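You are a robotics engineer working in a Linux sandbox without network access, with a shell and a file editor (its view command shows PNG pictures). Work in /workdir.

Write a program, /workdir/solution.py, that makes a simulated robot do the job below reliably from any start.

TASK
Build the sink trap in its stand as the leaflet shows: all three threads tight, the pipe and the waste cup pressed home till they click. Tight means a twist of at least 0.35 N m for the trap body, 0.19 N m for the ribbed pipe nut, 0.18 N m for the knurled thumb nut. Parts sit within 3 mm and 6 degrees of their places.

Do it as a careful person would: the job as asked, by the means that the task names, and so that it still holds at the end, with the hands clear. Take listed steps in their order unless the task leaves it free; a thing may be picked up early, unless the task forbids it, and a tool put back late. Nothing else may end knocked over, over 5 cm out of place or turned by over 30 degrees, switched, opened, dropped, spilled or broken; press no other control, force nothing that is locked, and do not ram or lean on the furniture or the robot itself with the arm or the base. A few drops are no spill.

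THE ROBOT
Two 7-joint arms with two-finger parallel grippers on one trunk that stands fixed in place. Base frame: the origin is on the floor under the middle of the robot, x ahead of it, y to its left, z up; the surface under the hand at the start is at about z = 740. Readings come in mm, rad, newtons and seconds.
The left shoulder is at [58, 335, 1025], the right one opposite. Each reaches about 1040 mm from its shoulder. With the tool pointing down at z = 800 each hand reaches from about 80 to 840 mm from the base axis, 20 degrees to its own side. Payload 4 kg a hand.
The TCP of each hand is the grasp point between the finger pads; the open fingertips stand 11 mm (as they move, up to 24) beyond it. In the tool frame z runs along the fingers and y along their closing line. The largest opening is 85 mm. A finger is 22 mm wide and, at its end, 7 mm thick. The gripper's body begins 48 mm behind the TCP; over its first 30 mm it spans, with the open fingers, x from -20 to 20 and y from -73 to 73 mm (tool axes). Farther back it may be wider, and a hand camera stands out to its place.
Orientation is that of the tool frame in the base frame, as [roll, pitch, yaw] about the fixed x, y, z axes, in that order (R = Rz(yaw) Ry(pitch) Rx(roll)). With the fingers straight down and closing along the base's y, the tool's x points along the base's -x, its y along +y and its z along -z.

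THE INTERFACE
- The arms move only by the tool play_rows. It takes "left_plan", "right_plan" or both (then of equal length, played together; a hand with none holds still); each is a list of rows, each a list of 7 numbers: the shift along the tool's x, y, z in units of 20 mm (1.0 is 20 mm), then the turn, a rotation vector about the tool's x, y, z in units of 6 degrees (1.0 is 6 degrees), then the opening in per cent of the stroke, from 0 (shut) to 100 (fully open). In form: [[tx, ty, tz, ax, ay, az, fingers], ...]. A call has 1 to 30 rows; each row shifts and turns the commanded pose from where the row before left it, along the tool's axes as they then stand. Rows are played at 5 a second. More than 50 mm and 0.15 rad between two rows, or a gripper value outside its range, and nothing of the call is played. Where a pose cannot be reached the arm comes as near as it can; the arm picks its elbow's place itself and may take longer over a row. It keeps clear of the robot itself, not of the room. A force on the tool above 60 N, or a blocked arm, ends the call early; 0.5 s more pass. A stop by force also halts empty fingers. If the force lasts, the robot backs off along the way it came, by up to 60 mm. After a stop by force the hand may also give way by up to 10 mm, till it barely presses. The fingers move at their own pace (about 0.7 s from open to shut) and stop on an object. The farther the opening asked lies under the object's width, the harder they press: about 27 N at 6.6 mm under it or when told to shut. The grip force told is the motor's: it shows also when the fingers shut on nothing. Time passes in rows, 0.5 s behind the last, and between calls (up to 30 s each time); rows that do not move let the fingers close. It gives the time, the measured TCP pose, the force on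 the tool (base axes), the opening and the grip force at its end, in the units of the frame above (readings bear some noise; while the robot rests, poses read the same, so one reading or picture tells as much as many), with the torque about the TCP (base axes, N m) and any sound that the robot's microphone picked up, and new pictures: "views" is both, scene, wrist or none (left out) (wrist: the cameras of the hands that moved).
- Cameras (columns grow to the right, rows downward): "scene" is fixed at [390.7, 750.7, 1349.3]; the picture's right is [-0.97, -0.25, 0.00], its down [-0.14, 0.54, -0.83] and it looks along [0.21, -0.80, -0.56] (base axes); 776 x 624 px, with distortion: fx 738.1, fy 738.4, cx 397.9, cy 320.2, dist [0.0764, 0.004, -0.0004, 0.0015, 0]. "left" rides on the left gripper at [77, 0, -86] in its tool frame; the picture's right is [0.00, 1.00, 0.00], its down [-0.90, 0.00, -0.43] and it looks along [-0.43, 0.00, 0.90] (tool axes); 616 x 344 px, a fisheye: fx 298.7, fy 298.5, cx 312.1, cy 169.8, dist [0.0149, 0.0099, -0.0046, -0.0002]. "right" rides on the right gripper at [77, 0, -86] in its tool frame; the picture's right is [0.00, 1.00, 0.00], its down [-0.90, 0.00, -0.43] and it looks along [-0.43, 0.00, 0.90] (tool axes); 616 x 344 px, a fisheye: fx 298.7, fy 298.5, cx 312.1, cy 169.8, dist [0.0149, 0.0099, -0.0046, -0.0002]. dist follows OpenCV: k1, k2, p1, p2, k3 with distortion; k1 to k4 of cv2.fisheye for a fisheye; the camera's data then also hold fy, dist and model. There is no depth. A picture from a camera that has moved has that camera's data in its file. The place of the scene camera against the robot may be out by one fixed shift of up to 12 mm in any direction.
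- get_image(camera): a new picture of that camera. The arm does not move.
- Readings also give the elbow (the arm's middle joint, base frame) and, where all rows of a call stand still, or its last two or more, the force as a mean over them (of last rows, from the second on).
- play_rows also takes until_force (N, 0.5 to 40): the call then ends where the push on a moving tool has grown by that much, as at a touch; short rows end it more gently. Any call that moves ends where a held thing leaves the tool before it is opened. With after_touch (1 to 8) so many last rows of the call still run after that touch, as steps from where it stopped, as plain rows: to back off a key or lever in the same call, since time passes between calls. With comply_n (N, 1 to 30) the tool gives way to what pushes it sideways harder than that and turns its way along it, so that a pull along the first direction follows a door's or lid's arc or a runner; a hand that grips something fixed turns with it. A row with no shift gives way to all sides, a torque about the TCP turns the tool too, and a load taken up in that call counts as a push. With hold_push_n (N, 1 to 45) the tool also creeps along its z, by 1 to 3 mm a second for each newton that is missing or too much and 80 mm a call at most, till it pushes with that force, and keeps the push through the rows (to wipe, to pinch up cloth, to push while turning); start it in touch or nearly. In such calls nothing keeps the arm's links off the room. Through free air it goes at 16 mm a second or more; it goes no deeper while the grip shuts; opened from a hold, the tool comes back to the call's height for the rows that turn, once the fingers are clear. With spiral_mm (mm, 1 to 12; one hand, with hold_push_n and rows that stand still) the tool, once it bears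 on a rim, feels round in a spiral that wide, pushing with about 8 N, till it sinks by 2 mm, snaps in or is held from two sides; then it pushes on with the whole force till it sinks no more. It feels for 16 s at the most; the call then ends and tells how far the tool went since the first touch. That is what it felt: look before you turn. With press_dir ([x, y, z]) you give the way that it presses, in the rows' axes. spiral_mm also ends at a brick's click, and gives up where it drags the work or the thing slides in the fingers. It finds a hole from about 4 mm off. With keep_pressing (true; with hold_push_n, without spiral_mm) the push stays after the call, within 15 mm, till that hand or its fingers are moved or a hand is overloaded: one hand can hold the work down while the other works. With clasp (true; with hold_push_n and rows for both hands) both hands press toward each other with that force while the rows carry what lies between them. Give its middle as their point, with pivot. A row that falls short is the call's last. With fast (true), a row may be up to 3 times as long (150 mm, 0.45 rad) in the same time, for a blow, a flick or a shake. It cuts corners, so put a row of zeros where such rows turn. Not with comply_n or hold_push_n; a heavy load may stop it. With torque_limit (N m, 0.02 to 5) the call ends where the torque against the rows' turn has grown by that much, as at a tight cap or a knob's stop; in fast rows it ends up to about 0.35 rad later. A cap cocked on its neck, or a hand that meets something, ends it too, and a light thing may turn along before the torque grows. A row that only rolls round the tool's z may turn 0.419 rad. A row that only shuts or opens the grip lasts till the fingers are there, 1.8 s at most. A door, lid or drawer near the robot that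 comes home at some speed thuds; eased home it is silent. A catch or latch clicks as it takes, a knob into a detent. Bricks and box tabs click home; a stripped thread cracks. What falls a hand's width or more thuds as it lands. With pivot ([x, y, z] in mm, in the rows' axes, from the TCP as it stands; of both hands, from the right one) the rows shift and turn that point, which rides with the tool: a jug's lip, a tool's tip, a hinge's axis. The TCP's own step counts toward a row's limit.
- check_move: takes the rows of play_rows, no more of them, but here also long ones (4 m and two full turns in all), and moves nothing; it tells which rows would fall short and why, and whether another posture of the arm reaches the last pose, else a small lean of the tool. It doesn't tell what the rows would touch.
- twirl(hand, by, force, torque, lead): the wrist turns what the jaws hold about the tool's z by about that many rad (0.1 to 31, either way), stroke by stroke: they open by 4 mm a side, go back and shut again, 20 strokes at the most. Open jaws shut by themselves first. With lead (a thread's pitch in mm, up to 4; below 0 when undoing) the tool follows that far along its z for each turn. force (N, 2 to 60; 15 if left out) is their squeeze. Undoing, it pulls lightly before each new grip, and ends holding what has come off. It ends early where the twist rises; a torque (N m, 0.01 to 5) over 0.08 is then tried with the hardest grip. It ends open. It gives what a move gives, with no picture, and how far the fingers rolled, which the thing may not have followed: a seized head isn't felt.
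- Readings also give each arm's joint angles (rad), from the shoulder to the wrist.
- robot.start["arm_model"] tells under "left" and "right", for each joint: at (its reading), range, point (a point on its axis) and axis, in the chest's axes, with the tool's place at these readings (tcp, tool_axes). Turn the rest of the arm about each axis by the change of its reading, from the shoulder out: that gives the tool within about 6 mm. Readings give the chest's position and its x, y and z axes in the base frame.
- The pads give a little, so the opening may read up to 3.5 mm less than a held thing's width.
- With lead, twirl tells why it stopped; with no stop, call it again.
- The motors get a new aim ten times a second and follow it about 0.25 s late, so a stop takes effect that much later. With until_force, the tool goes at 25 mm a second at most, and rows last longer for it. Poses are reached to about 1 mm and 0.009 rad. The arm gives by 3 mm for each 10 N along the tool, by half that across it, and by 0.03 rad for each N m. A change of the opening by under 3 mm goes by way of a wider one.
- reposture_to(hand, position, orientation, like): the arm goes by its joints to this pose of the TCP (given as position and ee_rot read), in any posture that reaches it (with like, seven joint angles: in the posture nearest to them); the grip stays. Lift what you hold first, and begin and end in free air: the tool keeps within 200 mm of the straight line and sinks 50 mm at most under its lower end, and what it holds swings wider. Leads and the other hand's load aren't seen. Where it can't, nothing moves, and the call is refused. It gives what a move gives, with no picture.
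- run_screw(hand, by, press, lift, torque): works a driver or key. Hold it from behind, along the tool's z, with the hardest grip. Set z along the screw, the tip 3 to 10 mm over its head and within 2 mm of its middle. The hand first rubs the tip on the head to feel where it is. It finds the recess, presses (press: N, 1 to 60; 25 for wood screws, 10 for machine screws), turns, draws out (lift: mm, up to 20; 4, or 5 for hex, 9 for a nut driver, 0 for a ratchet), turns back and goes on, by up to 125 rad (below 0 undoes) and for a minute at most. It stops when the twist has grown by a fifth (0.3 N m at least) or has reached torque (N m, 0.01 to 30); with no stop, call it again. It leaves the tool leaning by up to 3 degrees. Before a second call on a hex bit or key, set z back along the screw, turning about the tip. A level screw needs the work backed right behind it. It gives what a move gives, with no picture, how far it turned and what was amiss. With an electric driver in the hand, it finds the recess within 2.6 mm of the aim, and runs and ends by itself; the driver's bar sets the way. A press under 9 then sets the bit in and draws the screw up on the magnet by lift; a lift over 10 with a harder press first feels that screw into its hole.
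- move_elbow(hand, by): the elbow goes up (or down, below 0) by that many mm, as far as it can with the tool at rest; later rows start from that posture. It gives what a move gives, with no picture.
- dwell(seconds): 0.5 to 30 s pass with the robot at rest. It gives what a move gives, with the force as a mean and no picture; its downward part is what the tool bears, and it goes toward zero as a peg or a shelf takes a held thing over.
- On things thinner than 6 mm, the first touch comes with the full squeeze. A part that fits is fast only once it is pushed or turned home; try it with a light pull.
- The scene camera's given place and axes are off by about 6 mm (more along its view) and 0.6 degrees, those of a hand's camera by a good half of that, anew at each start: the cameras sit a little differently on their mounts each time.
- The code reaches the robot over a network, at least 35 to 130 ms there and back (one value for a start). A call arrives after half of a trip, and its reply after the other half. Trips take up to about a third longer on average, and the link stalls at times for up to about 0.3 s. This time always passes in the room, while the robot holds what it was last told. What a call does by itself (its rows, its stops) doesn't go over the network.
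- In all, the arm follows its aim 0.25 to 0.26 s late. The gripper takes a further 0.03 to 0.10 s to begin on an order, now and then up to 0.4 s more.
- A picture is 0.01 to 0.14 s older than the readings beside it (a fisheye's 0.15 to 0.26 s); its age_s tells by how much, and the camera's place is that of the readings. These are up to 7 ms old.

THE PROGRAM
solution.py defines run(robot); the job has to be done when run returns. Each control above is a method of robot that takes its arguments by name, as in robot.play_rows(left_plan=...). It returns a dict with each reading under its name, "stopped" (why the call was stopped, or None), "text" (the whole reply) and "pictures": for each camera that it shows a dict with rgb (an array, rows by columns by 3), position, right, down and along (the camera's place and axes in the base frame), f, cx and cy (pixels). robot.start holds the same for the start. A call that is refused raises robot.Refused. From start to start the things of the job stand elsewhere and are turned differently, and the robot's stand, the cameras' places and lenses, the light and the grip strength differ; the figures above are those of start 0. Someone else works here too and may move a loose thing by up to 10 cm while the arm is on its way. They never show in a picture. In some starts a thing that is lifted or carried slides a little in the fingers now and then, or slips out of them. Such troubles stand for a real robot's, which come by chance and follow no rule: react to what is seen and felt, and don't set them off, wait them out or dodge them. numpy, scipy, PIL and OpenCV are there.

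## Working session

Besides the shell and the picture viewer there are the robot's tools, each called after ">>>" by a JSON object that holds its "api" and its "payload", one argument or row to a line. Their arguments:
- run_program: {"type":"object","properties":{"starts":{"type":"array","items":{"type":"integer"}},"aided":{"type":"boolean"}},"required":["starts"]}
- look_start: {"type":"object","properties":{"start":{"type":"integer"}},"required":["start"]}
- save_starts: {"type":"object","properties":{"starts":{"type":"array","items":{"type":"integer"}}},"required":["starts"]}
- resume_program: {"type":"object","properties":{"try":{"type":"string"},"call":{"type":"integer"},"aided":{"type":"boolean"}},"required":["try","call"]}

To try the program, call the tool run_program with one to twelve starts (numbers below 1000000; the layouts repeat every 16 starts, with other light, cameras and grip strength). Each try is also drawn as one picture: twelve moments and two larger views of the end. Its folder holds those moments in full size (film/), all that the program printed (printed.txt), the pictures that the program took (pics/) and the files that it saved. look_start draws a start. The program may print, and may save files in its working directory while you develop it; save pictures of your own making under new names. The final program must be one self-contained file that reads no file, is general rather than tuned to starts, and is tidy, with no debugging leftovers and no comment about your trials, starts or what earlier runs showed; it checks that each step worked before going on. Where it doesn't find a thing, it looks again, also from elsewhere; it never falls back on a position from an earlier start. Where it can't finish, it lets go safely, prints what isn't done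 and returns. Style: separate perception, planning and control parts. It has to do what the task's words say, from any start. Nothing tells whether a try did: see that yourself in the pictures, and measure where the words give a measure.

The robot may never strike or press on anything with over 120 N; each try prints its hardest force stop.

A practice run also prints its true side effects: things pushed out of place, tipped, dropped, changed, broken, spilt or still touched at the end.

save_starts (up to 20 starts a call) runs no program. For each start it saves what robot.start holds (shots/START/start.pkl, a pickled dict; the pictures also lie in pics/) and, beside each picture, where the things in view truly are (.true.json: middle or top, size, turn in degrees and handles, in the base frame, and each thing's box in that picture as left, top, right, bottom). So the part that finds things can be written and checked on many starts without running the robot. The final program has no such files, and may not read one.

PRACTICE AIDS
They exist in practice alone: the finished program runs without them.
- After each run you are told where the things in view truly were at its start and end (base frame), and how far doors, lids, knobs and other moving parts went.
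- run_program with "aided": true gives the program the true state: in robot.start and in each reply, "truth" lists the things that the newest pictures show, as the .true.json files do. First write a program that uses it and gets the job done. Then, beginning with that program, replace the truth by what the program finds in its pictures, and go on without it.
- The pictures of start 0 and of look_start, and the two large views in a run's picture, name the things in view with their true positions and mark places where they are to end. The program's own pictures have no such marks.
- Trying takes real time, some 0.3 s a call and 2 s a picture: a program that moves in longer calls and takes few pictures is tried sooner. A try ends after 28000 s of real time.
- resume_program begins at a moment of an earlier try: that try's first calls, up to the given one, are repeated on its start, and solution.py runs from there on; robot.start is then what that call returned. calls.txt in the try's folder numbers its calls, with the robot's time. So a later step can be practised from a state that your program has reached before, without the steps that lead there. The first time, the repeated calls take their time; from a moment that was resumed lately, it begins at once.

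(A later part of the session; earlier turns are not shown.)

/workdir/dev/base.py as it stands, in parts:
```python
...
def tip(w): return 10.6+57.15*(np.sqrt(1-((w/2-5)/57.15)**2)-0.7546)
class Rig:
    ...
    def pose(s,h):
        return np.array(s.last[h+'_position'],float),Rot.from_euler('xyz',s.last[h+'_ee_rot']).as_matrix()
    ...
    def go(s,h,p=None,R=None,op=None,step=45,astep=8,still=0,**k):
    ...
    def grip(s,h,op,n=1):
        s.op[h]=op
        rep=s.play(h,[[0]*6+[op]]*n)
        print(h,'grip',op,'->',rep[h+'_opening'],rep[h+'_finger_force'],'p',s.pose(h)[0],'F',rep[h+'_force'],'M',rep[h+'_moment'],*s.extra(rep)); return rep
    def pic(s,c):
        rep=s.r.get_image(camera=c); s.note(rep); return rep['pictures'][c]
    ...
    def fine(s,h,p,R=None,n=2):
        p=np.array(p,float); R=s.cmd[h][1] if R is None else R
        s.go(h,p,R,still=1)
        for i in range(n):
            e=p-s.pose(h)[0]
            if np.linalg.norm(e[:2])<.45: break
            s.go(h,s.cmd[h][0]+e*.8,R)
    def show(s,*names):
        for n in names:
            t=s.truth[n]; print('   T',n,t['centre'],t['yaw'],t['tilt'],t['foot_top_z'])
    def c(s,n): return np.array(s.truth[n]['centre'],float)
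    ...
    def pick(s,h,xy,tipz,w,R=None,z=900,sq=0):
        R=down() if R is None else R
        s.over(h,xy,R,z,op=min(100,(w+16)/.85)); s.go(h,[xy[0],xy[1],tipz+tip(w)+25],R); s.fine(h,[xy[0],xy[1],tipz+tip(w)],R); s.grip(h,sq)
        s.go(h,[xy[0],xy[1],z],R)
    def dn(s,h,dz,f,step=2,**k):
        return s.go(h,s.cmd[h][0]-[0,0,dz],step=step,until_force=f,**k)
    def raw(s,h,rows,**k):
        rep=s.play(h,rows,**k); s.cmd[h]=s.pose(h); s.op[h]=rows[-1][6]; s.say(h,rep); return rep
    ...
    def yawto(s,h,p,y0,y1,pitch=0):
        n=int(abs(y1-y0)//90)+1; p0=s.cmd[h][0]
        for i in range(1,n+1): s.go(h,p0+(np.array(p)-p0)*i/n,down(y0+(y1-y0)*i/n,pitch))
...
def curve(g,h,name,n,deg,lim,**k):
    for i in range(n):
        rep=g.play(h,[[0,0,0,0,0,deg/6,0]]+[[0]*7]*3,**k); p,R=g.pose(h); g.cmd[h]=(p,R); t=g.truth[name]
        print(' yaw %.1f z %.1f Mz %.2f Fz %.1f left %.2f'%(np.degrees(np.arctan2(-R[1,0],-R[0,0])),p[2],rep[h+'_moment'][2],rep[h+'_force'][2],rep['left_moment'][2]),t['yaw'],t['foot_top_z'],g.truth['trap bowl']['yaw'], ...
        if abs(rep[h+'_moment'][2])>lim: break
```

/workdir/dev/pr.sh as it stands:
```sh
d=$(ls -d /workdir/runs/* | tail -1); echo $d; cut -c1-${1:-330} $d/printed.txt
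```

>>> {"api": "resume_program", "payload": {
  "try": "018_start11",
  "call": 225,
  "aided": true
}}

```text
start 11: the program ran to its end; ended at 328 s after 22 calls; force stops 0; side effects: trap bowl is still touched; picture: runs/019_start11/film.png
truly, at the start (base frame, mm): trap stand middle [526.0, 17.0, 769.0], turned -110.0 degrees; trap bowl middle [570.0, 227.0, 778.0], turned -16.0 degrees; bowl seal middle [655.0, 170.0, 756.0], turned -90.0 degrees; pipe seal middle [695.0, -140.0, 757.0], turned -90.0 degrees; sink gasket middle [600.0, -260.0, 756.0], turned -90.0 degrees; steel waste flange middle [461.0, -322.0, 754.0], turned -160.0 degrees; trap body middle [623.0, 380.0, 781.0], turned -116.0 degrees; inlet pipe middle [705.0, 92.0, 786.0], turned -176.0 degrees; ribbed pipe nut middle [763.0, -271.0, 756.0], turned -30.0 degrees; waste cup middle [606.0, -356.0, 771.0], turned -157.0 degrees; knurled thumb nut middle [659.0, -203.0, 762.0], turned 100.0 degrees; green drying board middle [605.0, 10.0, 747.0], turned -90.0 degrees
truly, at the end (base frame, mm): trap stand middle [526.0, 18.0, 769.0], turned -110.0 degrees; trap bowl middle [526.0, 18.0, 798.0], turned 20.0 degrees; bowl seal middle [526.0, 18.0, 819.0], turned -92.0 degrees; pipe seal middle [527.0, 18.0, 893.0], turned -87.0 degrees; sink gasket middle [600.0, -260.0, 756.0], turned -90.0 degrees; steel waste flange middle [461.0, -322.0, 754.0], turned -160.0 degrees; trap body middle [536.0, 15.0, 855.0], turned -17.0 degrees; inlet pipe middle [527.0, 18.0, 905.0], turned -176.0 degrees; ribbed pipe nut middle [763.0, -271.0, 756.0], turned -30.0 degrees; waste cup middle [606.0, -356.0, 771.0], turned -157.0 degrees; knurled thumb nut middle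 [659.0, -203.0, 762.0], turned 100.0 degrees; green drying board middle [605.0, 10.0, 747.0], turned -90.0 degrees; sink trap leaflet middle [884.0, 26.0, 873.0], turned -92.0 degrees
07 -0.   -0.3 ] F [-1.1, -0.5, 1.1] M [0.03, 0.0, 0.02] op 32.6 0.3 t 313.4
   T pipe seal [527.0, 18.0, 940.0] -88.0 16 [931.0, 948.0]
r at [526.2  19.3 966.6] err [-0.3   0.8   0.04] rot [ 0.07 -0.   -0.3 ] F [0.6, 1.7, 1.4] M [0.07, -0.01, 0.01] op 32.8 1.1 t 314.4
   T pipe seal [526.0, 17.0, 940.0] -89.0 16 [930.0, 950.0]
r at [526.5  19.  966.2] err [0.   0.5  2.64] rot [ 0.18 -0.06 -0.3 ] F [-0.3, 2.1, 4.2] M [0.06, -0.01, -0.01] op 32.8 1.4 t 315.3
   T pipe seal [527.0, 17.0, 939.0] -89.0 15 [930.0, 949.0]
r at [526.6  18.8 964.4] err [0.1  0.3  3.84] rot [ 0.18 -0.06 -0.3 ] F [-0.7, 1.8, 4.3] M [0.07, 0.04, 0.02] op 33.4 1.2 t 316.3
   T pipe seal [527.0, 17.0, 938.0] -90.0 11 [930.0, 946.0]
r at [526.3  18.3 959.8] err [-0.2  -0.2   2.24] rot [ 0.18 -0.06 -0.3 ] F [-0.1, 2.2, 4.1] M [0.03, -0.02, -0.02] op 33.4 2.7 t 317.2
   T pipe seal [527.0, 17.0, 934.0] -87.0 7 [928.0, 940.0]
r at [526.4  18.5 955.4] err [-0.1   0.    0.84] rot [ 0.07 -0.   -0.3 ] F [0.4, 1.2, 2.5] M [0.01, 0.03, 0.0] op 32.9 1.6 t 318.2
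   T pipe seal [527.0, 17.0, 929.0] -86.0 5 [924.0, 934.0]
r at [526.3  18.4 950.9] err [-0.2  -0.1  -0.66] rot [-0.06  0.   -0.3 ] F [0.4, 0.4, -0.7] M [0.02, -0.01, 0.02] op 32.3 0.1 t 319.1
   T pipe seal [527.0, 18.0, 893.0] -87.0 0 [889.0, 896.0]
r at [526.4  18.2 945. ] err [-0.1  -0.3  -0.56] rot [-0.06  0.   -0.3 ] F [-0.8, 0.0, 0.2] M [0.02, -0.04, 0.02] op 32.3 0.1 t 320.3
   T pipe seal [527.0, 18.0, 893.0] -87.0 0 [889.0, 896.0]
r at [526.4  18.5 938.6] err [-0.1   0.   -0.96] rot [-0.06  0.   -0.3 ] F [0.1, 0.3, -0.1] M [0.03, 0.0, 0.01] op 32.3 0.1 t 321.5
   T pipe seal [527.0, 18.0, 893.0] -87.0 0 [889.0, 896.0]
r at [526.2  18.3 933.4] err [-0.3  -0.2  -0.16] rot [-0.06  0.   -0.3 ] F [-0.7, 0.4, 0.8] M [0.01, -0.02, 0.02] op 32.3 0.0 t 322.6
   T pipe seal [527.0, 18.0, 893.0] -87.0 0 [889.0, 896.0]
r at [526.6  18.5 927.7] err [0.1  0.   0.14] rot [-0.06  0.   -0.3 ] F [0.3, -0.4, -0.7] M [0.0, 0.0, -0.02] op 32.3 0.2 t 323.8
   T pipe seal [527.0, 18.0, 893.0] -87.0 0 [889.0, 896.0]
r at [526.4  18.3 921.3] err [-0.1  -0.2  -0.26] rot [-0.06  0.   -0.3 ] F [-1.1, 0.9, -0.2] M [-0.01, -0.02, 0.02] op 32.3 0.0 t 324.9
   T pipe seal [527.0, 18.0, 893.0] -87.0 0 [889.0, 896.0]
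r at [526.5  18.5 918.7] err [0.   0.   3.14] rot [-0.06 -0.06 -0.3 ] F [-1.5, -1.4, 4.6] M [-0.06, 0.04, -0.02] op 32.3 0.1 t 326.1
   T pipe seal [527.0, 18.0, 892.0] -87.0 0 [889.0, 896.0]
   T pipe seal [527.0, 18.0, 893.0] -87.0 0 [889.0, 896.0]
```

```bash
cd /workdir
cat > dev/e18.py <<'E'
def run(robot):
    g=Rig(robot)
    g.op['left']=0
    h='right'; S=np.array([526.5,18.3]); n='ribbed pipe nut'
    b=g.c(n) if n in g.truth else np.array([763,-271,756.])
    g.pick(h,[763,-271],750,49,z=1000); g.show(n); g.pic(h)
    g.go(h,[630,-130,900]); g.go(h,[630,-130,790]); g.dn(h,25,3); g.grip(h,65/.85); g.show(n)
    b=g.c(n); g.fine(h,[b[0],b[1],752+tip(49)]); g.grip(h,0); g.go(h,[b[0],b[1],1000]); g.show(n); g.pic(h)
    g.go(h,[S[0],S[1],1000]); g.yawto(h,[S[0],S[1],1000],0,20); g.fine(h,[S[0],S[1],975]); g.show(n); g.pic(h)
    for i in range(3):
        rep=g.dn(h,30,6); g.show(n,'pipe seal')
        if rep['stopped']: break
    g.pic('left')
    for i in range(3):
        g.raw(h,[[0,0,0,0,0,3.5,0]]*5,hold_push_n=4,torque_limit=.15); g.show(n,'pipe seal','trap body','inlet pipe')
E
cat dev/base.py dev/e18.py > solution.py; tail -1 runs/019_start11/calls.txt
```

```text
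247 328.2 s get_image
```

>>> {"api": "resume_program", "payload": {
  "try": "019_start11",
  "call": 247,
  "aided": true
}}

```text
start 11: the program ran to its end; ended at 372 s after 26 calls; force stops 0; side effects: trap bowl is still touched; trap nut is still touched; picture: runs/020_start11/film.png
truly, at the start (base frame, mm): trap stand middle [526.0, 17.0, 769.0], turned -110.0 degrees; trap bowl middle [570.0, 227.0, 778.0], turned -16.0 degrees; bowl seal middle [655.0, 170.0, 756.0], turned -90.0 degrees; pipe seal middle [695.0, -140.0, 757.0], turned -90.0 degrees; sink gasket middle [600.0, -260.0, 756.0], turned -90.0 degrees; steel waste flange middle [461.0, -322.0, 754.0], turned -160.0 degrees; trap body middle [623.0, 380.0, 781.0], turned -116.0 degrees; inlet pipe middle [705.0, 92.0, 786.0], turned -176.0 degrees; ribbed pipe nut middle [763.0, -271.0, 756.0], turned -30.0 degrees; waste cup middle [606.0, -356.0, 771.0], turned -157.0 degrees; knurled thumb nut middle [659.0, -203.0, 762.0], turned 100.0 degrees; green drying board middle [605.0, 10.0, 747.0], turned -90.0 degrees
truly, at the end (base frame, mm): trap stand middle [526.0, 18.0, 769.0], turned -110.0 degrees; trap bowl middle [526.0, 18.0, 798.0], turned 20.0 degrees; bowl seal middle [526.0, 19.0, 819.0], turned -92.0 degrees; pipe seal middle [527.0, 19.0, 893.0], turned -86.0 degrees; sink gasket middle [600.0, -260.0, 756.0], turned -90.0 degrees; steel waste flange middle [461.0, -322.0, 754.0], turned -160.0 degrees; trap body middle [537.0, 16.0, 855.0], turned -16.0 degrees; inlet pipe middle [527.0, 19.0, 905.0], turned -176.0 degrees; ribbed pipe nut middle [527.0, 19.0, 895.0], turned 34.0 degrees; waste cup middle [606.0, -356.0, 771.0], turned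 -157.0 degrees; knurled thumb nut middle [659.0, -203.0, 762.0], turned 100.0 degrees; green drying board middle [605.0, 10.0, 747.0], turned -90.0 degrees; sink trap leaflet middle [884.0, 26.0, 873.0], turned -92.0 degrees
.02] F [0.5, 0.8, -1.2] M [-0.03, -0.03, -0.03] op 48.8 40.2 t 340.4 right hand out of reach, approached as far as the arm can: row 5 (row 5: joint 4, 7 at its end (1 is at the shoulder); short by 29.0 mm and 0.0 rad)
   T ribbed pipe nut [759.0, -271.0, 920.0] -30.0 16 [901.0, 938.0]
r at [ 632.3 -129.1  779.6] err [ 2.3  0.9 14.6] rot [ 0.   -0.11  0.01] F [-0.8, 0.3, 0.2] M [0.0, 0.0, 0.0] op 48.8 40.0 t 345.7 stopped in row 7 (right hand): FORCE
right grip 76.47058823529412 -> 65.4 0.0 p [ 632.3 -129.1  779.6] F [-0.1, 0.7, 0.4] M [0.0, 0.0, -0.01]
   T ribbed pipe nut [628.0, -129.0, 756.0] -30.0 0 [747.0, 766.0]
right grip 0 -> 48.7 40.3 p [ 627.9 -128.8  773.5] F [-0.9, -0.5, -0.4] M [-0.01, 0.03, 0.01]
   T ribbed pipe nut [627.0, -130.0, 987.0] -30.0 0 [977.0, 996.0]
   T ribbed pipe nut [526.0, 19.0, 956.0] -10.0 0 [946.0, 966.0]
r at [527.3  18.7 941.8] err [ 0.8  0.4 -3.2] rot [ 0.03  0.01 -0.08] F [-0.5, 0.8, -0.2] M [0.01, 0.0, 0.01] op 48.7 40.7 t 358.9
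   T ribbed pipe nut [527.0, 19.0, 925.0] -10.0 0 [915.0, 935.0]
   T pipe seal [527.0, 18.0, 893.0] -87.0 0 [889.0, 896.0]
r at [527.2  18.7 919.6] err [0.7 0.4 4.6] rot [ 0.03  0.01 -0.08] F [-0.9, 0.0, -0.5] M [0.0, -0.01, -0.02] op 48.7 40.0 t 362.4 stopped in row 14 (right hand): FORCE
   T ribbed pipe nut [527.0, 18.0, 903.0] -10.0 2 [892.0, 913.0]
   T pipe seal [527.0, 18.0, 893.0] -86.0 0 [889.0, 896.0]
r at [526.6  18.7 913.7] ypr [-85.     0.02  -0.  ] F [-2.0, -1.3, 4.0] M [-0.08, 0.25, 0.01] op 48.7 39.8 j7 0.93 t 365.7
   T ribbed pipe nut [526.0, 19.0, 897.0] -116.0 0 [887.0, 906.0]
   T pipe seal [527.0, 19.0, 892.0] -86.0 0 [889.0, 896.0]
   T trap body [536.0, 16.0, 855.0] -16.0 0 [821.0, 890.0]
   T inlet pipe [527.0, 19.0, 904.0] -176.0 0 [865.0, 943.0]
r at [527.2  18.7 913. ] ypr [169.69   0.04  -0.2 ] F [-2.2, -0.3, 3.2] M [-0.1, 0.06, 0.04] op 48.7 40.0 j7 -0.702 t 369.0
   T ribbed pipe nut [527.0, 19.0, 896.0] 139.0 0 [886.0, 906.0]
   T pipe seal [527.0, 18.0, 893.0] -86.0 0 [889.0, 896.0]
   T trap body [537.0, 16.0, 855.0] -16.0 0 [821.0, 890.0]
   T inlet pipe [527.0, 19.0, 905.0] -176.0 0 [865.0, 944.0]
r at [527.1  18.6 912.4] ypr [65.12  0.19  0.09] F [-1.0, -0.7, 4.8] M [-0.11, 0.09, 0.06] op 48.7 40.4 j7 -2.327 t 372.3
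   T ribbed pipe nut [527.0, 19.0, 895.0] 34.0 0 [886.0, 905.0]
   T pipe seal [527.0, 19.0, 893.0] -86.0 0 [889.0, 896.0]
   T trap body [537.0, 16.0, 855.0] -16.0 0 [821.0, 890.0]
   T inlet pipe [527.0, 19.0, 905.0] -176.0 0 [865.0, 944.0]
```

```bash
cd /workdir; tail -3 runs/020_start11/calls.txt; cat > dev/e19.py <<'E'
def run(robot):
    g=Rig(robot)
    g.op['left']=0
    h='right'; S=np.array([526.7,18.5]); n='ribbed pipe nut'
    tot=315
    for k in range(6):
        g.grip(h,60/.85); z=g.pose(h)[0][2]
        y=-295 if k==0 else y
        g.yawto(h,[S[0],S[1],z],y,20); g.grip(h,0); y=20
        stop=False
        for i in range(3):
            rep=g.raw(h,[[0,0,0,0,0,3.5,0]]*5,hold_push_n=3,torque_limit=.12); g.show(n,'trap body')
            R=g.pose(h)[1]; ynew=np.degrees(np.arctan2(-R[1,0],-R[0,0])); d=(y-ynew)%360
            if d>340: d-=360
            y-=d; tot+=d; print('total',tot)
            if rep['stopped']: stop=True; break
        if stop: break
    print('y',y)
    curve(g,h,n,10,3,.4)
    g.show(n,'pipe seal','trap body','inlet pipe','trap bowl'); g.pic('left')
E
cat dev/base.py dev/e19.py > solution.py
```

```text
271 365.7 s play_rows
272 369.0 s play_rows
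273 372.3 s play_rows
```

>>> {"api": "resume_program", "payload": {
  "try": "020_start11",
  "call": 273,
  "aided": true
}}

```text
start 11: the program ran to its end; ended at 446 s after 34 calls; force stops 0; side effects: trap bowl is still touched; trap nut is still touched; picture: runs/021_start11/film.png
truly, at the start (base frame, mm): trap stand middle [526.0, 17.0, 769.0], turned -110.0 degrees; trap bowl middle [570.0, 227.0, 778.0], turned -16.0 degrees; bowl seal middle [655.0, 170.0, 756.0], turned -90.0 degrees; pipe seal middle [695.0, -140.0, 757.0], turned -90.0 degrees; sink gasket middle [600.0, -260.0, 756.0], turned -90.0 degrees; steel waste flange middle [461.0, -322.0, 754.0], turned -160.0 degrees; trap body middle [623.0, 380.0, 781.0], turned -116.0 degrees; inlet pipe middle [705.0, 92.0, 786.0], turned -176.0 degrees; ribbed pipe nut middle [763.0, -271.0, 756.0], turned -30.0 degrees; waste cup middle [606.0, -356.0, 771.0], turned -157.0 degrees; knurled thumb nut middle [659.0, -203.0, 762.0], turned 100.0 degrees; green drying board middle [605.0, 10.0, 747.0], turned -90.0 degrees
truly, at the end (base frame, mm): trap stand middle [526.0, 18.0, 769.0], turned -110.0 degrees; trap bowl middle [526.0, 18.0, 798.0], turned 19.0 degrees; bowl seal middle [526.0, 19.0, 819.0], turned -93.0 degrees; sink gasket middle [600.0, -260.0, 756.0], turned -90.0 degrees; steel waste flange middle [461.0, -322.0, 754.0], turned -160.0 degrees; trap body middle [536.0, 15.0, 856.0], turned -17.0 degrees; inlet pipe middle [527.0, 19.0, 905.0], turned -177.0 degrees; ribbed pipe nut middle [527.0, 19.0, 890.0], turned -38.0 degrees; waste cup middle [606.0, -356.0, 771.0], turned -157.0 degrees; knurled thumb nut middle [659.0, -203.0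, 762.0], turned 100.0 degrees; green drying board middle [605.0, 10.0, 747.0], turned -90.0 degrees; sink trap leaflet middle [884.0, 26.0, 873.0], turned -92.0 degrees
0, -0.02]
r at [526.5  18.3 906.2] ypr [-84.77  -0.12  -0.33] F [-0.3, -1.6, 3.4] M [-0.19, 0.07, 0.03] op 48.3 39.6 j7 0.888 t 411.8
   T ribbed pipe nut [526.0, 19.0, 893.0] -26.0 0 [883.0, 902.0]
   T trap body [536.0, 16.0, 855.0] -16.0 0 [821.0, 890.0]
total 734.8816354910396
r at [526.5  19.2 905.5] ypr [170.2    0.2   -0.47] F [-1.6, -2.3, 2.3] M [-0.07, 0.08, 0.04] op 48.3 39.8 j7 -0.731 t 415.1
   T ribbed pipe nut [527.0, 19.0, 892.0] -131.0 0 [882.0, 902.0]
   T trap body [537.0, 16.0, 855.0] -16.0 0 [821.0, 890.0]
total 839.9047993385195
r at [526.7  19.4 904.8] ypr [65.41  0.15 -0.12] F [-0.6, -0.3, 3.6] M [-0.02, 0.23, 0.02] op 48.3 40.1 j7 -2.351 t 418.4
   T ribbed pipe nut [526.0, 19.0, 891.0] 124.0 0 [882.0, 901.0]
   T trap body [536.0, 16.0, 855.0] -16.0 0 [821.0, 890.0]
total 944.6987800679472
right grip 70.58823529411765 -> 60.4 0.1 p [526.9  19.5 903.6] F [-0.6, 0.1, -0.1] M [0.01, 0.0, 0.02]
right grip 0 -> 48.4 40.1 p [527.4  19.2 904.1] F [-0.2, -1.6, 0.7] M [-0.05, 0.03, 0.06]
r at [526.6  18.1 903.4] ypr [-85.4   -0.1   -0.11] F [-0.4, -2.8, 2.0] M [-0.19, -0.06, 0.08] op 48.4 40.1 j7 0.859 t 434.7
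   T ribbed pipe nut [527.0, 19.0, 891.0] 19.0 0 [881.0, 900.0]
   T trap body [536.0, 16.0, 856.0] -16.0 0 [821.0, 890.0]
total 1050.1034480918483
r at [526.3  18.8 903.1] ypr [-122.19   -0.12   -0.41] F [0.8, -0.2, -0.7] M [0.01, -0.05, -0.26] op 48.4 40.4 j7 0.29 t 436.5 stopped in row 3 (right hand): the torque grew by the amount asked
   T ribbed pipe nut [527.0, 19.0, 890.0] -19.0 1 [881.0, 900.0]
   T trap body [536.0, 16.0, 856.0] -16.0 1 [821.0, 890.0]
total 1086.8873385392471
y -122.18855847129997
 yaw -124.3 z 903.1 Mz 0.33 Fz 0.4 left -0.27 -21.0 [881.0, 900.0] 20.0 48.4
 yaw -127.1 z 903.1 Mz 0.37 Fz 1.1 left -0.32 -24.0 [881.0, 900.0] 20.0 48.4
 yaw -130.7 z 903.1 Mz 0.03 Fz -0.7 left -0.05 -27.0 [881.0, 900.0] 20.0 48.4
 yaw -133.7 z 903.1 Mz 0.03 Fz 1.1 left -0.01 -30.0 [881.0, 900.0] 20.0 48.4
 yaw -136.8 z 903.0 Mz 0.07 Fz -0.4 left -0.07 -34.0 [881.0, 900.0] 20.0 48.4
 yaw -139.8 z 903.0 Mz 0.02 Fz 0.2 left -0.04 -37.0 [880.0, 900.0] 21.0 48.4
 yaw -141.7 z 903.1 Mz 0.77 Fz 1.0 left -0.76 -38.0 [880.0, 900.0] 19.0 48.4
   T ribbed pipe nut [527.0, 19.0, 890.0] -38.0 1 [880.0, 900.0]
   T pipe seal [527.0, 18.0, 893.0] -87.0 1 [889.0, 896.0]
   T trap body [536.0, 15.0, 856.0] -17.0 1 [821.0, 890.0]
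   T inlet pipe [527.0, 19.0, 905.0] -177.0 1 [865.0, 944.0]
   T trap bowl [526.0, 18.0, 798.0] 19.0 1 [767.0, 829.0]
```

```bash
cd /workdir; sh dev/pr.sh 260 | head -40; tail -36 runs/021_start11/calls.txt; cat > dev/e20.py <<'E'
def run(robot):
    g=Rig(robot)
    g.op['left']=0
    h='right'; n='ribbed pipe nut'
    curve(g,h,n,45,2,1.0)
    g.show(n,'pipe seal','trap body','inlet pipe','trap bowl'); g.pic('left')
    print(g.last['text'])
E
cat dev/base.py dev/e20.py > solution.py
```

```text
/workdir/runs/021_start11
right grip 70.58823529411765 -> 60.2 0.0 p [526.9  18.6 911.9] F [0.5, -0.1, -0.7] M [0.02, 0.0, -0.01]
right grip 0 -> 48.6 40.9 p [526.8  18.8 909.4] F [-0.2, 0.3, 0.7] M [-0.04, -0.01, -0.02]
r at [525.9  18.5 908.4] ypr [-84.89  -0.22  -0.1 ] F [0.0, -1.0, 2.3] M [-0.04, 0.21, 0.0] op 48.6 40.7 j7 0.901 t 388.9
   T ribbed pipe nut [526.0, 19.0, 895.0] -71.0 0 [885.0, 904.0]
   T trap body [536.0, 16.0, 855.0] -16.0 0 [821.0, 890.0]
total 419.88900600828333
r at [526.3  18.5 907.7] ypr [169.97  -0.02  -0.21] F [-0.9, 0.1, 1.8] M [-0.03, -0.06, 0.03] op 48.6 40.3 j7 -0.723 t 392.2
   T ribbed pipe nut [527.0, 18.0, 894.0] -176.0 0 [884.0, 904.0]
   T trap body [536.0, 16.0, 855.0] -16.0 0 [821.0, 890.0]
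total 525.0267614147895
r at [526.1  18.9 907. ] ypr [64.89 -0.24  0.02] F [-0.4, 0.3, 2.6] M [0.02, 0.22, 0.05] op 48.6 40.1 j7 -2.347 t 395.5
   T ribbed pipe nut [526.0, 18.0, 893.0] 79.0 0 [884.0, 903.0]
   T trap body [536.0, 15.0, 855.0] -16.0 0 [821.0, 890.0]
total 630.1072210417824
right grip 70.58823529411765 -> 60.4 0.1 p [526.2  18.7 906.1] F [-0.9, 0.5, -0.3] M [-0.01, 0.01, 0.0]
right grip 0 -> 48.3 40.1 p [527.   19.3 907.1] F [-0.5, 0.5, 1.2] M [0.0, 0.0, -0.02]
r at [526.5  18.3 906.2] ypr [-84.77  -0.12  -0.33] F [-0.3, -1.6, 3.4] M [-0.19, 0.07, 0.03] op 48.3 39.6 j7 0.888 t 411.8
   T ribbed pipe nut [526.0, 19.0, 893.0] -26.0 0 [883.0, 902.0]
   T trap body [536.0, 16.0, 855.0] -16.0 0 [821.0, 890.0]
total 734.8816354910396
r at [526.5  19.2 905.5] ypr [170.2    0.2   -0.47] F [-1.6, -2.3, 2.3] M [-0.07, 0.08, 0.04] op 48.3 39.8 j7 -0.731 t 415.1
   T ribbed pipe nut [527.0, 19.0, 892.0] -131.0 0 [882.0, 902.0]
   T trap body [537.0, 16.0, 855.0] -16.0 0 [821.0, 890.0]
total 839.9047993385195
r at [526.7  19.4 904.8] ypr [65.41  0.15 -0.12] F [-0.6, -0.3, 3.6] M [-0.02, 0.23, 0.02] op 48.3 40.1 j7 -2.351 t 418.4
   T ribbed pipe nut [526.0, 19.0, 891.0] 124.0 0 [882.0, 901.0]
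   T trap body [536.0, 16.0, 855.0] -16.0 0 [821.0, 890.0]
total 944.6987800679472
right grip 70.58823529411765 -> 60.4 0.1 p [526.9  19.5 903.6] F [-0.6, 0.1, -0.1] M [0.01, 0.0, 0.02]
right grip 0 -> 48.4 40.1 p [527.4  19.2 904.1] F [-0.2, -1.6, 0.7] M [-0.05, 0.03, 0.06]
r at [526.6  18.1 903.4] ypr [-85.4   -0.1   -0.11] F [-0.4, -2.8, 2.0] M [-0.19, -0.06, 0.08] op 48.4 40.1 j7 0.859 t 434.7
   T ribbed pipe nut [527.0, 19.0, 891.0] 19.0 0 [881.0, 900.0]
   T trap body [536.0, 16.0, 856.0] -16.0 0 [821.0, 890.0]
total 1050.1034480918483
r at [526.3  18.8 903.1] ypr [-122.19   -0.12   -0.41] F [0.8, -0.2, -0.7] M [0.01, -0.05, -0.26] op 48.4 40.4 j7 0.29 t 436.5 stopped in row 3 (right hand): the torque grew by the amount asked
   T ribbed pipe nut [527.0, 19.0, 890.0] -19.0 1 [881.0, 900.0]
   T trap body [536.0, 16.0, 856.0] -16.0 1 [821.0, 890.0]
total 1086.8873385392471
y -122.18855847129997
272 369.0 s play_rows
273 372.3 s play_rows
274 373.7 s play_rows
275 376.2 s play_rows
276 378.8 s play_rows
277 381.3 s play_rows
278 383.9 s play_rows
279 385.6 s play_rows
280 388.9 s play_rows
281 392.2 s play_rows
282 395.5 s play_rows
283 396.4 s play_rows
284 399.0 s play_rows
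285 401.5 s play_rows
286 404.1 s play_rows
287 406.6 s play_rows
288 408.5 s play_rows
289 411.8 s play_rows
290 415.1 s play_rows
291 418.4 s play_rows
292 419.3 s play_rows
293 421.9 s play_rows
294 424.4 s play_rows
295 427.0 s play_rows
296 429.5 s play_rows
297 431.4 s play_rows
298 434.7 s play_rows
299 436.5 s play_rows
300 437.8 s play_rows
301 439.2 s play_rows
302 440.5 s play_rows
303 441.9 s play_rows
304 443.2 s play_rows
305 444.6 s play_rows
306 445.9 s play_rows
307 445.9 s get_image
```

>>> {"api": "resume_program", "payload": {
  "try": "021_start11",
  "call": 298,
  "aided": true
}}

```text
start 11: the program crashed; ended at 489 s after 40 calls; force stops 0; side effects: trap bowl is still touched; trap nut is still touched; picture: runs/022_start11/film.png
truly, at the start (base frame, mm): trap stand middle [526.0, 17.0, 769.0], turned -110.0 degrees; trap bowl middle [570.0, 227.0, 778.0], turned -16.0 degrees; bowl seal middle [655.0, 170.0, 756.0], turned -90.0 degrees; pipe seal middle [695.0, -140.0, 757.0], turned -90.0 degrees; sink gasket middle [600.0, -260.0, 756.0], turned -90.0 degrees; steel waste flange middle [461.0, -322.0, 754.0], turned -160.0 degrees; trap body middle [623.0, 380.0, 781.0], turned -116.0 degrees; inlet pipe middle [705.0, 92.0, 786.0], turned -176.0 degrees; ribbed pipe nut middle [763.0, -271.0, 756.0], turned -30.0 degrees; waste cup middle [606.0, -356.0, 771.0], turned -157.0 degrees; knurled thumb nut middle [659.0, -203.0, 762.0], turned 100.0 degrees; green drying board middle [605.0, 10.0, 747.0], turned -90.0 degrees
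truly, at the end (base frame, mm): trap stand middle [526.0, 18.0, 769.0], turned -110.0 degrees; trap bowl middle [526.0, 18.0, 798.0], turned 19.0 degrees; bowl seal middle [525.0, 18.0, 819.0], turned -94.0 degrees; sink gasket middle [600.0, -260.0, 756.0], turned -90.0 degrees; steel waste flange middle [461.0, -322.0, 754.0], turned -160.0 degrees; trap body middle [535.0, 15.0, 856.0], turned -20.0 degrees; inlet pipe middle [526.0, 19.0, 905.0], turned -179.0 degrees; ribbed pipe nut middle [526.0, 19.0, 890.0], turned -38.0 degrees; waste cup middle [606.0, -356.0, 771.0], turned -157.0 degrees; knurled thumb nut middle [659.0, -203.0, 762.0], turned 100.0 degrees; green drying board middle [605.0, 10.0, 747.0], turned -90.0 degrees; sink trap leaflet middle [884.0, 26.0, 873.0], turned -92.0 degrees
 -119.1 z 903.3 Mz 0.01 Fz 3.1 left -0.03 -15.0 [881.0, 900.0] 21.0 48.3
 yaw -120.8 z 903.3 Mz 0.27 Fz 3.3 left -0.24 -17.0 [881.0, 900.0] 20.0 48.3
 yaw -122.9 z 903.2 Mz 0.04 Fz 2.5 left -0.01 -19.0 [881.0, 900.0] 21.0 48.3
 yaw -124.6 z 903.3 Mz 0.34 Fz 4.3 left -0.31 -21.0 [880.0, 900.0] 20.0 48.3
 yaw -126.7 z 903.2 Mz 0.29 Fz 2.2 left -0.27 -23.0 [880.0, 900.0] 20.0 48.3
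 yaw -129.4 z 903.2 Mz 0.05 Fz 3.1 left -0.04 -25.0 [880.0, 900.0] 21.0 48.3
 yaw -131.4 z 903.2 Mz 0.06 Fz 4.5 left -0.06 -27.0 [880.0, 900.0] 21.0 48.3
 yaw -133.4 z 903.1 Mz 0.02 Fz 1.6 left 0.02 -29.0 [880.0, 900.0] 21.0 48.3
 yaw -135.3 z 903.2 Mz 0.08 Fz 4.4 left -0.04 -31.0 [880.0, 900.0] 21.0 48.3
 yaw -137.0 z 903.1 Mz -0.01 Fz 2.5 left 0.01 -33.0 [880.0, 900.0] 21.0 48.3
 yaw -138.3 z 903.2 Mz 0.42 Fz 3.6 left -0.45 -34.0 [880.0, 900.0] 20.0 48.3
 yaw -139.4 z 903.2 Mz 0.92 Fz 3.7 left -0.89 -35.0 [880.0, 900.0] 19.0 48.3
 yaw -141.4 z 903.1 Mz 0.86 Fz 3.0 left -0.90 -36.0 [880.0, 900.0] 19.0 48.5
 yaw -143.8 z 903.0 Mz 0.72 Fz 2.3 left -0.78 -35.0 [880.0, 900.0] 20.0 48.5
 yaw -146.1 z 903.1 Mz 0.68 Fz 2.0 left -0.63 -36.0 [880.0, 900.0] 20.0 48.5
 yaw -148.1 z 903.0 Mz 0.62 Fz 1.9 left -0.57 -36.0 [880.0, 900.0] 20.0 48.5
 yaw -150.4 z 902.9 Mz 0.56 Fz 2.3 left -0.62 -36.0 [880.0, 900.0] 20.0 48.5
 yaw -152.4 z 902.9 Mz 0.50 Fz 2.7 left -0.50 -35.0 [880.0, 900.0] 20.0 48.5
 yaw -154.9 z 902.7 Mz 0.28 Fz 2.5 left -0.38 -35.0 [880.0, 900.0] 20.0 48.5
 yaw -156.7 z 902.6 Mz 0.45 Fz 1.8 left -0.40 -35.0 [880.0, 900.0] 20.0 48.5
 yaw -158.2 z 902.6 Mz 0.63 Fz 0.7 left -0.61 -36.0 [880.0, 900.0] 20.0 48.5
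 yaw -159.8 z 902.6 Mz 0.80 Fz -0.4 left -0.76 -36.0 [880.0, 900.0] 19.0 47.9
 yaw -161.4 z 902.7 Mz 0.97 Fz 0.3 left -1.00 -37.0 [880.0, 900.0] 19.0 47.9
 yaw -163.2 z 902.7 Mz 1.19 Fz 0.3 left -1.19 -38.0 [880.0, 900.0] 19.0 48.3
   T ribbed pipe nut [526.0, 19.0, 890.0] -38.0 0 [880.0, 900.0]
Traceback (most recent call last):
  File "solution.py", line 109, in run
    g.show(n,'pipe seal','trap body','inlet pipe','trap bowl'); g.pic('left')
    ~~~~~~^^^^^^^^^^^^^^^^^^^^^^^^^^^^^^^^^^^^^^^^^^^^^^^^^^^^
  File "solution.py", line 69, in show
    t=s.truth[n]; print('   T',n,t['centre'],t['yaw'],t['tilt'],t['foot_top_z'])
      ~~~~~~~^^^
KeyError: 'pipe seal'
```

```bash
cd /workdir; sh dev/pr.sh 200 | head -20; grep -n "yaw" runs/01[345]_start11/printed.txt | cut -c1-150 | head -70
```

```text
/workdir/runs/022_start11
 yaw -87.1 z 903.2 Mz -0.04 Fz 2.5 left 0.02 17.0 [881.0, 900.0] 21.0 48.3
 yaw -89.5 z 903.6 Mz -0.03 Fz 4.1 left 0.03 15.0 [881.0, 901.0] 21.0 48.3
 yaw -91.1 z 903.6 Mz -0.01 Fz 4.6 left 0.00 13.0 [881.0, 900.0] 21.0 48.3
 yaw -93.2 z 903.6 Mz 0.02 Fz 4.0 left 0.00 11.0 [881.0, 901.0] 21.0 48.3
 yaw -95.3 z 903.5 Mz 0.01 Fz 2.4 left 0.03 9.0 [881.0, 900.0] 21.0 48.3
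 yaw -97.5 z 903.6 Mz 0.05 Fz 2.2 left -0.07 7.0 [881.0, 900.0] 21.0 48.3
 yaw -99.3 z 903.5 Mz 0.03 Fz 1.2 left -0.02 5.0 [881.0, 900.0] 21.0 48.3
 yaw -101.3 z 903.5 Mz -0.04 Fz 3.8 left -0.01 3.0 [881.0, 900.0] 21.0 48.3
 yaw -103.0 z 903.5 Mz 0.04 Fz 2.8 left 0.00 1.0 [881.0, 900.0] 21.0 48.3
 yaw -105.1 z 903.5 Mz 0.05 Fz 3.1 left -0.10 -1.0 [881.0, 900.0] 21.0 48.3
 yaw -107.3 z 903.5 Mz 0.00 Fz 4.0 left -0.05 -3.0 [881.0, 900.0] 21.0 48.3
 yaw -109.4 z 903.5 Mz 0.00 Fz 3.0 left -0.03 -5.0 [881.0, 900.0] 21.0 48.3
 yaw -111.2 z 903.3 Mz 0.08 Fz 3.4 left -0.02 -7.0 [881.0, 900.0] 21.0 48.3
 yaw -113.4 z 903.4 Mz 0.05 Fz 3.2 left 0.00 -9.0 [881.0, 900.0] 21.0 48.3
 yaw -115.1 z 903.3 Mz 0.03 Fz 1.8 left -0.03 -11.0 [881.0, 900.0] 21.0 48.3
 yaw -117.3 z 903.3 Mz -0.03 Fz 4.3 left 0.04 -13.0 [881.0, 900.0] 21.0 48.3
 yaw -119.1 z 903.3 Mz 0.01 Fz 3.1 left -0.03 -15.0 [881.0, 900.0] 21.0 48.3
 yaw -120.8 z 903.3 Mz 0.27 Fz 3.3 left -0.24 -17.0 [881.0, 900.0] 20.0 48.3
 yaw -122.9 z 903.2 Mz 0.04 Fz 2.5 left -0.01 -19.0 [881.0, 900.0] 21.0 48.3
runs/015_start11/printed.txt:3: yaw -159.9 z 874.6 Mz 0.07 Fz -0.6 left -0.04 20.0 [821.0, 890.0] 24.0 56.7
runs/015_start11/printed.txt:4: yaw -164.1 z 874.6 Mz -0.05 Fz 0.4 left 0.05 15.0 [821.0, 890.0] 24.0 56.7
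runs/015_start11/printed.txt:5: yaw -168.1 z 874.6 Mz 0.06 Fz 1.4 left -0.02 12.0 [821.0, 890.0] 24.0 56.7
runs/015_start11/printed.txt:6: yaw -171.8 z 874.6 Mz 0.08 Fz 1.3 left -0.06 8.0 [821.0, 890.0] 24.0 56.7
runs/015_start11/printed.txt:7: yaw -175.6 z 874.6 Mz 0.23 Fz 1.3 left -0.20 4.0 [821.0, 890.0] 24.0 56.7
runs/015_start11/printed.txt:8: yaw -179.6 z 874.8 Mz 0.33 Fz 2.7 left -0.26 0.0 [821.0, 890.0] 24.0 56.7
runs/015_start11/printed.txt:9: yaw 177.0 z 874.7 Mz 0.58 Fz 2.4 left -0.53 -3.0 [821.0, 890.0] 23.0 56.7
runs/015_start11/printed.txt:10: yaw 173.3 z 874.6 Mz 0.69 Fz 1.1 left -0.71 -7.0 [821.0, 889.0] 23.0 56.7
runs/015_start11/printed.txt:11: yaw 168.8 z 874.5 Mz 0.59 Fz 2.0 left -0.54 -7.0 [821.0, 890.0] 23.0 56.7
runs/015_start11/printed.txt:12: yaw 164.3 z 874.6 Mz 0.26 Fz 0.6 left -0.25 -7.0 [821.0, 890.0] 23.0 56.3
runs/015_start11/printed.txt:13: yaw 161.2 z 874.7 Mz 0.79 Fz 3.8 left -0.76 -8.0 [821.0, 890.0] 23.0 56.1
runs/015_start11/printed.txt:14: yaw 157.8 z 874.7 Mz 0.90 Fz 1.4 left -0.93 -11.0 [821.0, 890.0] 21.0 56.1
runs/015_start11/printed.txt:15: yaw 153.8 z 874.7 Mz 0.99 Fz 2.3 left -0.99 -13.0 [821.0, 890.0] 21.0 56.1
runs/015_start11/printed.txt:16: yaw 149.8 z 874.7 Mz 1.08 Fz 0.2 left -1.08 -15.0 [821.0, 890.0] 20.0 56.3
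```

```bash
cd /workdir; tail -2 runs/022_start11/calls.txt; sed -i "s/t=s.truth\[n\]; print('   T'/t=s.truth.get(n)\n            if t: print('   T'/" dev/base.py; cat > dev/e21.py <<'E'
def run(robot):
    g=Rig(robot)
    g.op['left']=0
    h='right'; n='ribbed pipe nut'
    curve(g,h,n,26,-2,3.0)
    print('forward again')
    curve(g,h,n,30,2,1.0)
    g.show(n,'pipe seal','trap body','inlet pipe','trap bowl'); g.pic('left')
E
cat dev/base.py dev/e21.py > solution.py
```

```text
337 487.3 s play_rows
338 488.7 s play_rows
```

>>> {"api": "resume_program", "payload": {
  "try": "022_start11",
  "call": 338,
  "aided": true
}}

```text
start 11: the program ran to its end; ended at 560 s after 54 calls; force stops 0; side effects: trap bowl is still touched; trap nut is still touched; picture: runs/023_start11/film.png
truly, at the start (base frame, mm): trap stand middle [526.0, 17.0, 769.0], turned -110.0 degrees; trap bowl middle [570.0, 227.0, 778.0], turned -16.0 degrees; bowl seal middle [655.0, 170.0, 756.0], turned -90.0 degrees; pipe seal middle [695.0, -140.0, 757.0], turned -90.0 degrees; sink gasket middle [600.0, -260.0, 756.0], turned -90.0 degrees; steel waste flange middle [461.0, -322.0, 754.0], turned -160.0 degrees; trap body middle [623.0, 380.0, 781.0], turned -116.0 degrees; inlet pipe middle [705.0, 92.0, 786.0], turned -176.0 degrees; ribbed pipe nut middle [763.0, -271.0, 756.0], turned -30.0 degrees; waste cup middle [606.0, -356.0, 771.0], turned -157.0 degrees; knurled thumb nut middle [659.0, -203.0, 762.0], turned 100.0 degrees; green drying board middle [605.0, 10.0, 747.0], turned -90.0 degrees
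truly, at the end (base frame, mm): trap stand middle [526.0, 18.0, 769.0], turned -110.0 degrees; trap bowl middle [525.0, 18.0, 798.0], turned 20.0 degrees; bowl seal middle [525.0, 19.0, 819.0], turned -93.0 degrees; sink gasket middle [600.0, -260.0, 756.0], turned -90.0 degrees; steel waste flange middle [461.0, -322.0, 754.0], turned -160.0 degrees; trap body middle [535.0, 16.0, 856.0], turned -19.0 degrees; inlet pipe middle [525.0, 19.0, 905.0], turned -178.0 degrees; ribbed pipe nut middle [525.0, 19.0, 890.0], turned -40.0 degrees; waste cup middle [606.0, -356.0, 771.0], turned -157.0 degrees; knurled thumb nut middle [659.0, -203.0, 762.0], turned 100.0 degrees; green drying board middle [605.0, 10.0, 747.0], turned -90.0 degrees; sink trap leaflet middle [884.0, 26.0, 873.0], turned -92.0 degrees
 [881.0, 900.0] 21.0 48.3
 yaw -115.5 z 902.8 Mz 0.04 Fz 2.7 left 0.02 10.0 [881.0, 900.0] 21.0 48.3
 yaw -113.1 z 902.8 Mz -0.03 Fz 3.1 left 0.00 12.0 [881.0, 900.0] 21.0 48.3
forward again
 yaw -115.3 z 902.8 Mz -0.03 Fz 2.5 left 0.01 10.0 [881.0, 900.0] 21.0 48.3
 yaw -117.4 z 902.7 Mz -0.02 Fz 4.0 left 0.02 8.0 [881.0, 900.0] 21.0 48.3
 yaw -119.2 z 902.8 Mz 0.06 Fz -0.1 left -0.07 6.0 [881.0, 900.0] 21.0 48.3
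 yaw -121.1 z 902.7 Mz 0.00 Fz 0.7 left -0.09 4.0 [881.0, 900.0] 21.0 48.3
 yaw -123.3 z 902.8 Mz -0.03 Fz 0.4 left -0.05 2.0 [881.0, 900.0] 21.0 48.3
 yaw -125.2 z 902.7 Mz 0.02 Fz 1.1 left -0.07 0.0 [881.0, 900.0] 21.0 48.3
 yaw -127.1 z 902.7 Mz 0.06 Fz 2.8 left -0.09 -2.0 [881.0, 900.0] 21.0 48.3
 yaw -129.0 z 902.7 Mz 0.09 Fz 2.6 left -0.13 -3.0 [881.0, 900.0] 21.0 48.3
 yaw -131.2 z 902.7 Mz 0.01 Fz 0.4 left 0.01 -6.0 [881.0, 900.0] 21.0 48.3
 yaw -133.3 z 902.7 Mz 0.06 Fz -0.2 left -0.02 -8.0 [881.0, 900.0] 21.0 48.3
 yaw -135.1 z 902.6 Mz 0.03 Fz 2.3 left -0.01 -9.0 [881.0, 900.0] 21.0 48.3
 yaw -137.3 z 902.6 Mz 0.01 Fz 0.4 left 0.01 -12.0 [881.0, 900.0] 21.0 48.3
 yaw -139.4 z 902.6 Mz -0.03 Fz 2.0 left 0.05 -14.0 [881.0, 900.0] 21.0 48.3
 yaw -141.4 z 902.7 Mz 0.04 Fz -0.2 left -0.05 -16.0 [881.0, 900.0] 21.0 48.3
 yaw -142.8 z 902.6 Mz 0.19 Fz -0.1 left -0.15 -17.0 [881.0, 900.0] 21.0 48.3
 yaw -144.6 z 902.5 Mz 0.30 Fz 3.2 left -0.32 -19.0 [881.0, 900.0] 21.0 48.3
 yaw -146.7 z 902.5 Mz 0.23 Fz 0.6 left -0.23 -21.0 [881.0, 900.0] 21.0 48.3
 yaw -148.8 z 902.5 Mz 0.35 Fz 0.6 left -0.35 -23.0 [881.0, 900.0] 21.0 48.3
 yaw -151.1 z 902.5 Mz 0.02 Fz 1.8 left -0.07 -26.0 [881.0, 900.0] 21.0 48.3
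 yaw -153.3 z 902.5 Mz 0.08 Fz 2.5 left -0.10 -28.0 [881.0, 900.0] 21.0 48.3
 yaw -155.3 z 902.4 Mz 0.05 Fz 2.8 left -0.03 -30.0 [881.0, 900.0] 21.0 48.3
 yaw -157.2 z 902.5 Mz 0.04 Fz 1.6 left -0.02 -32.0 [881.0, 900.0] 21.0 48.3
 yaw -159.4 z 902.4 Mz 0.01 Fz 2.3 left -0.09 -34.0 [881.0, 900.0] 21.0 48.3
 yaw -161.2 z 902.5 Mz 0.00 Fz 0.5 left -0.02 -36.0 [881.0, 900.0] 21.0 48.3
 yaw -163.2 z 902.5 Mz -0.03 Fz 1.2 left 0.00 -38.0 [880.0, 900.0] 21.0 48.3
 yaw -164.4 z 902.5 Mz 0.61 Fz 2.6 left -0.59 -39.0 [880.0, 900.0] 20.0 48.3
 yaw -165.3 z 902.5 Mz 1.04 Fz 3.9 left -1.07 -40.0 [880.0, 900.0] 20.0 48.3
   T ribbed pipe nut [525.0, 19.0, 890.0] -40.0 1 [880.0, 900.0]
   T trap body [535.0, 16.0, 856.0] -19.0 1 [821.0, 890.0]
   T inlet pipe [525.0, 19.0, 905.0] -178.0 1 [865.0, 944.0]
   T trap bowl [525.0, 18.0, 798.0] 20.0 1 [767.0, 829.0]
```

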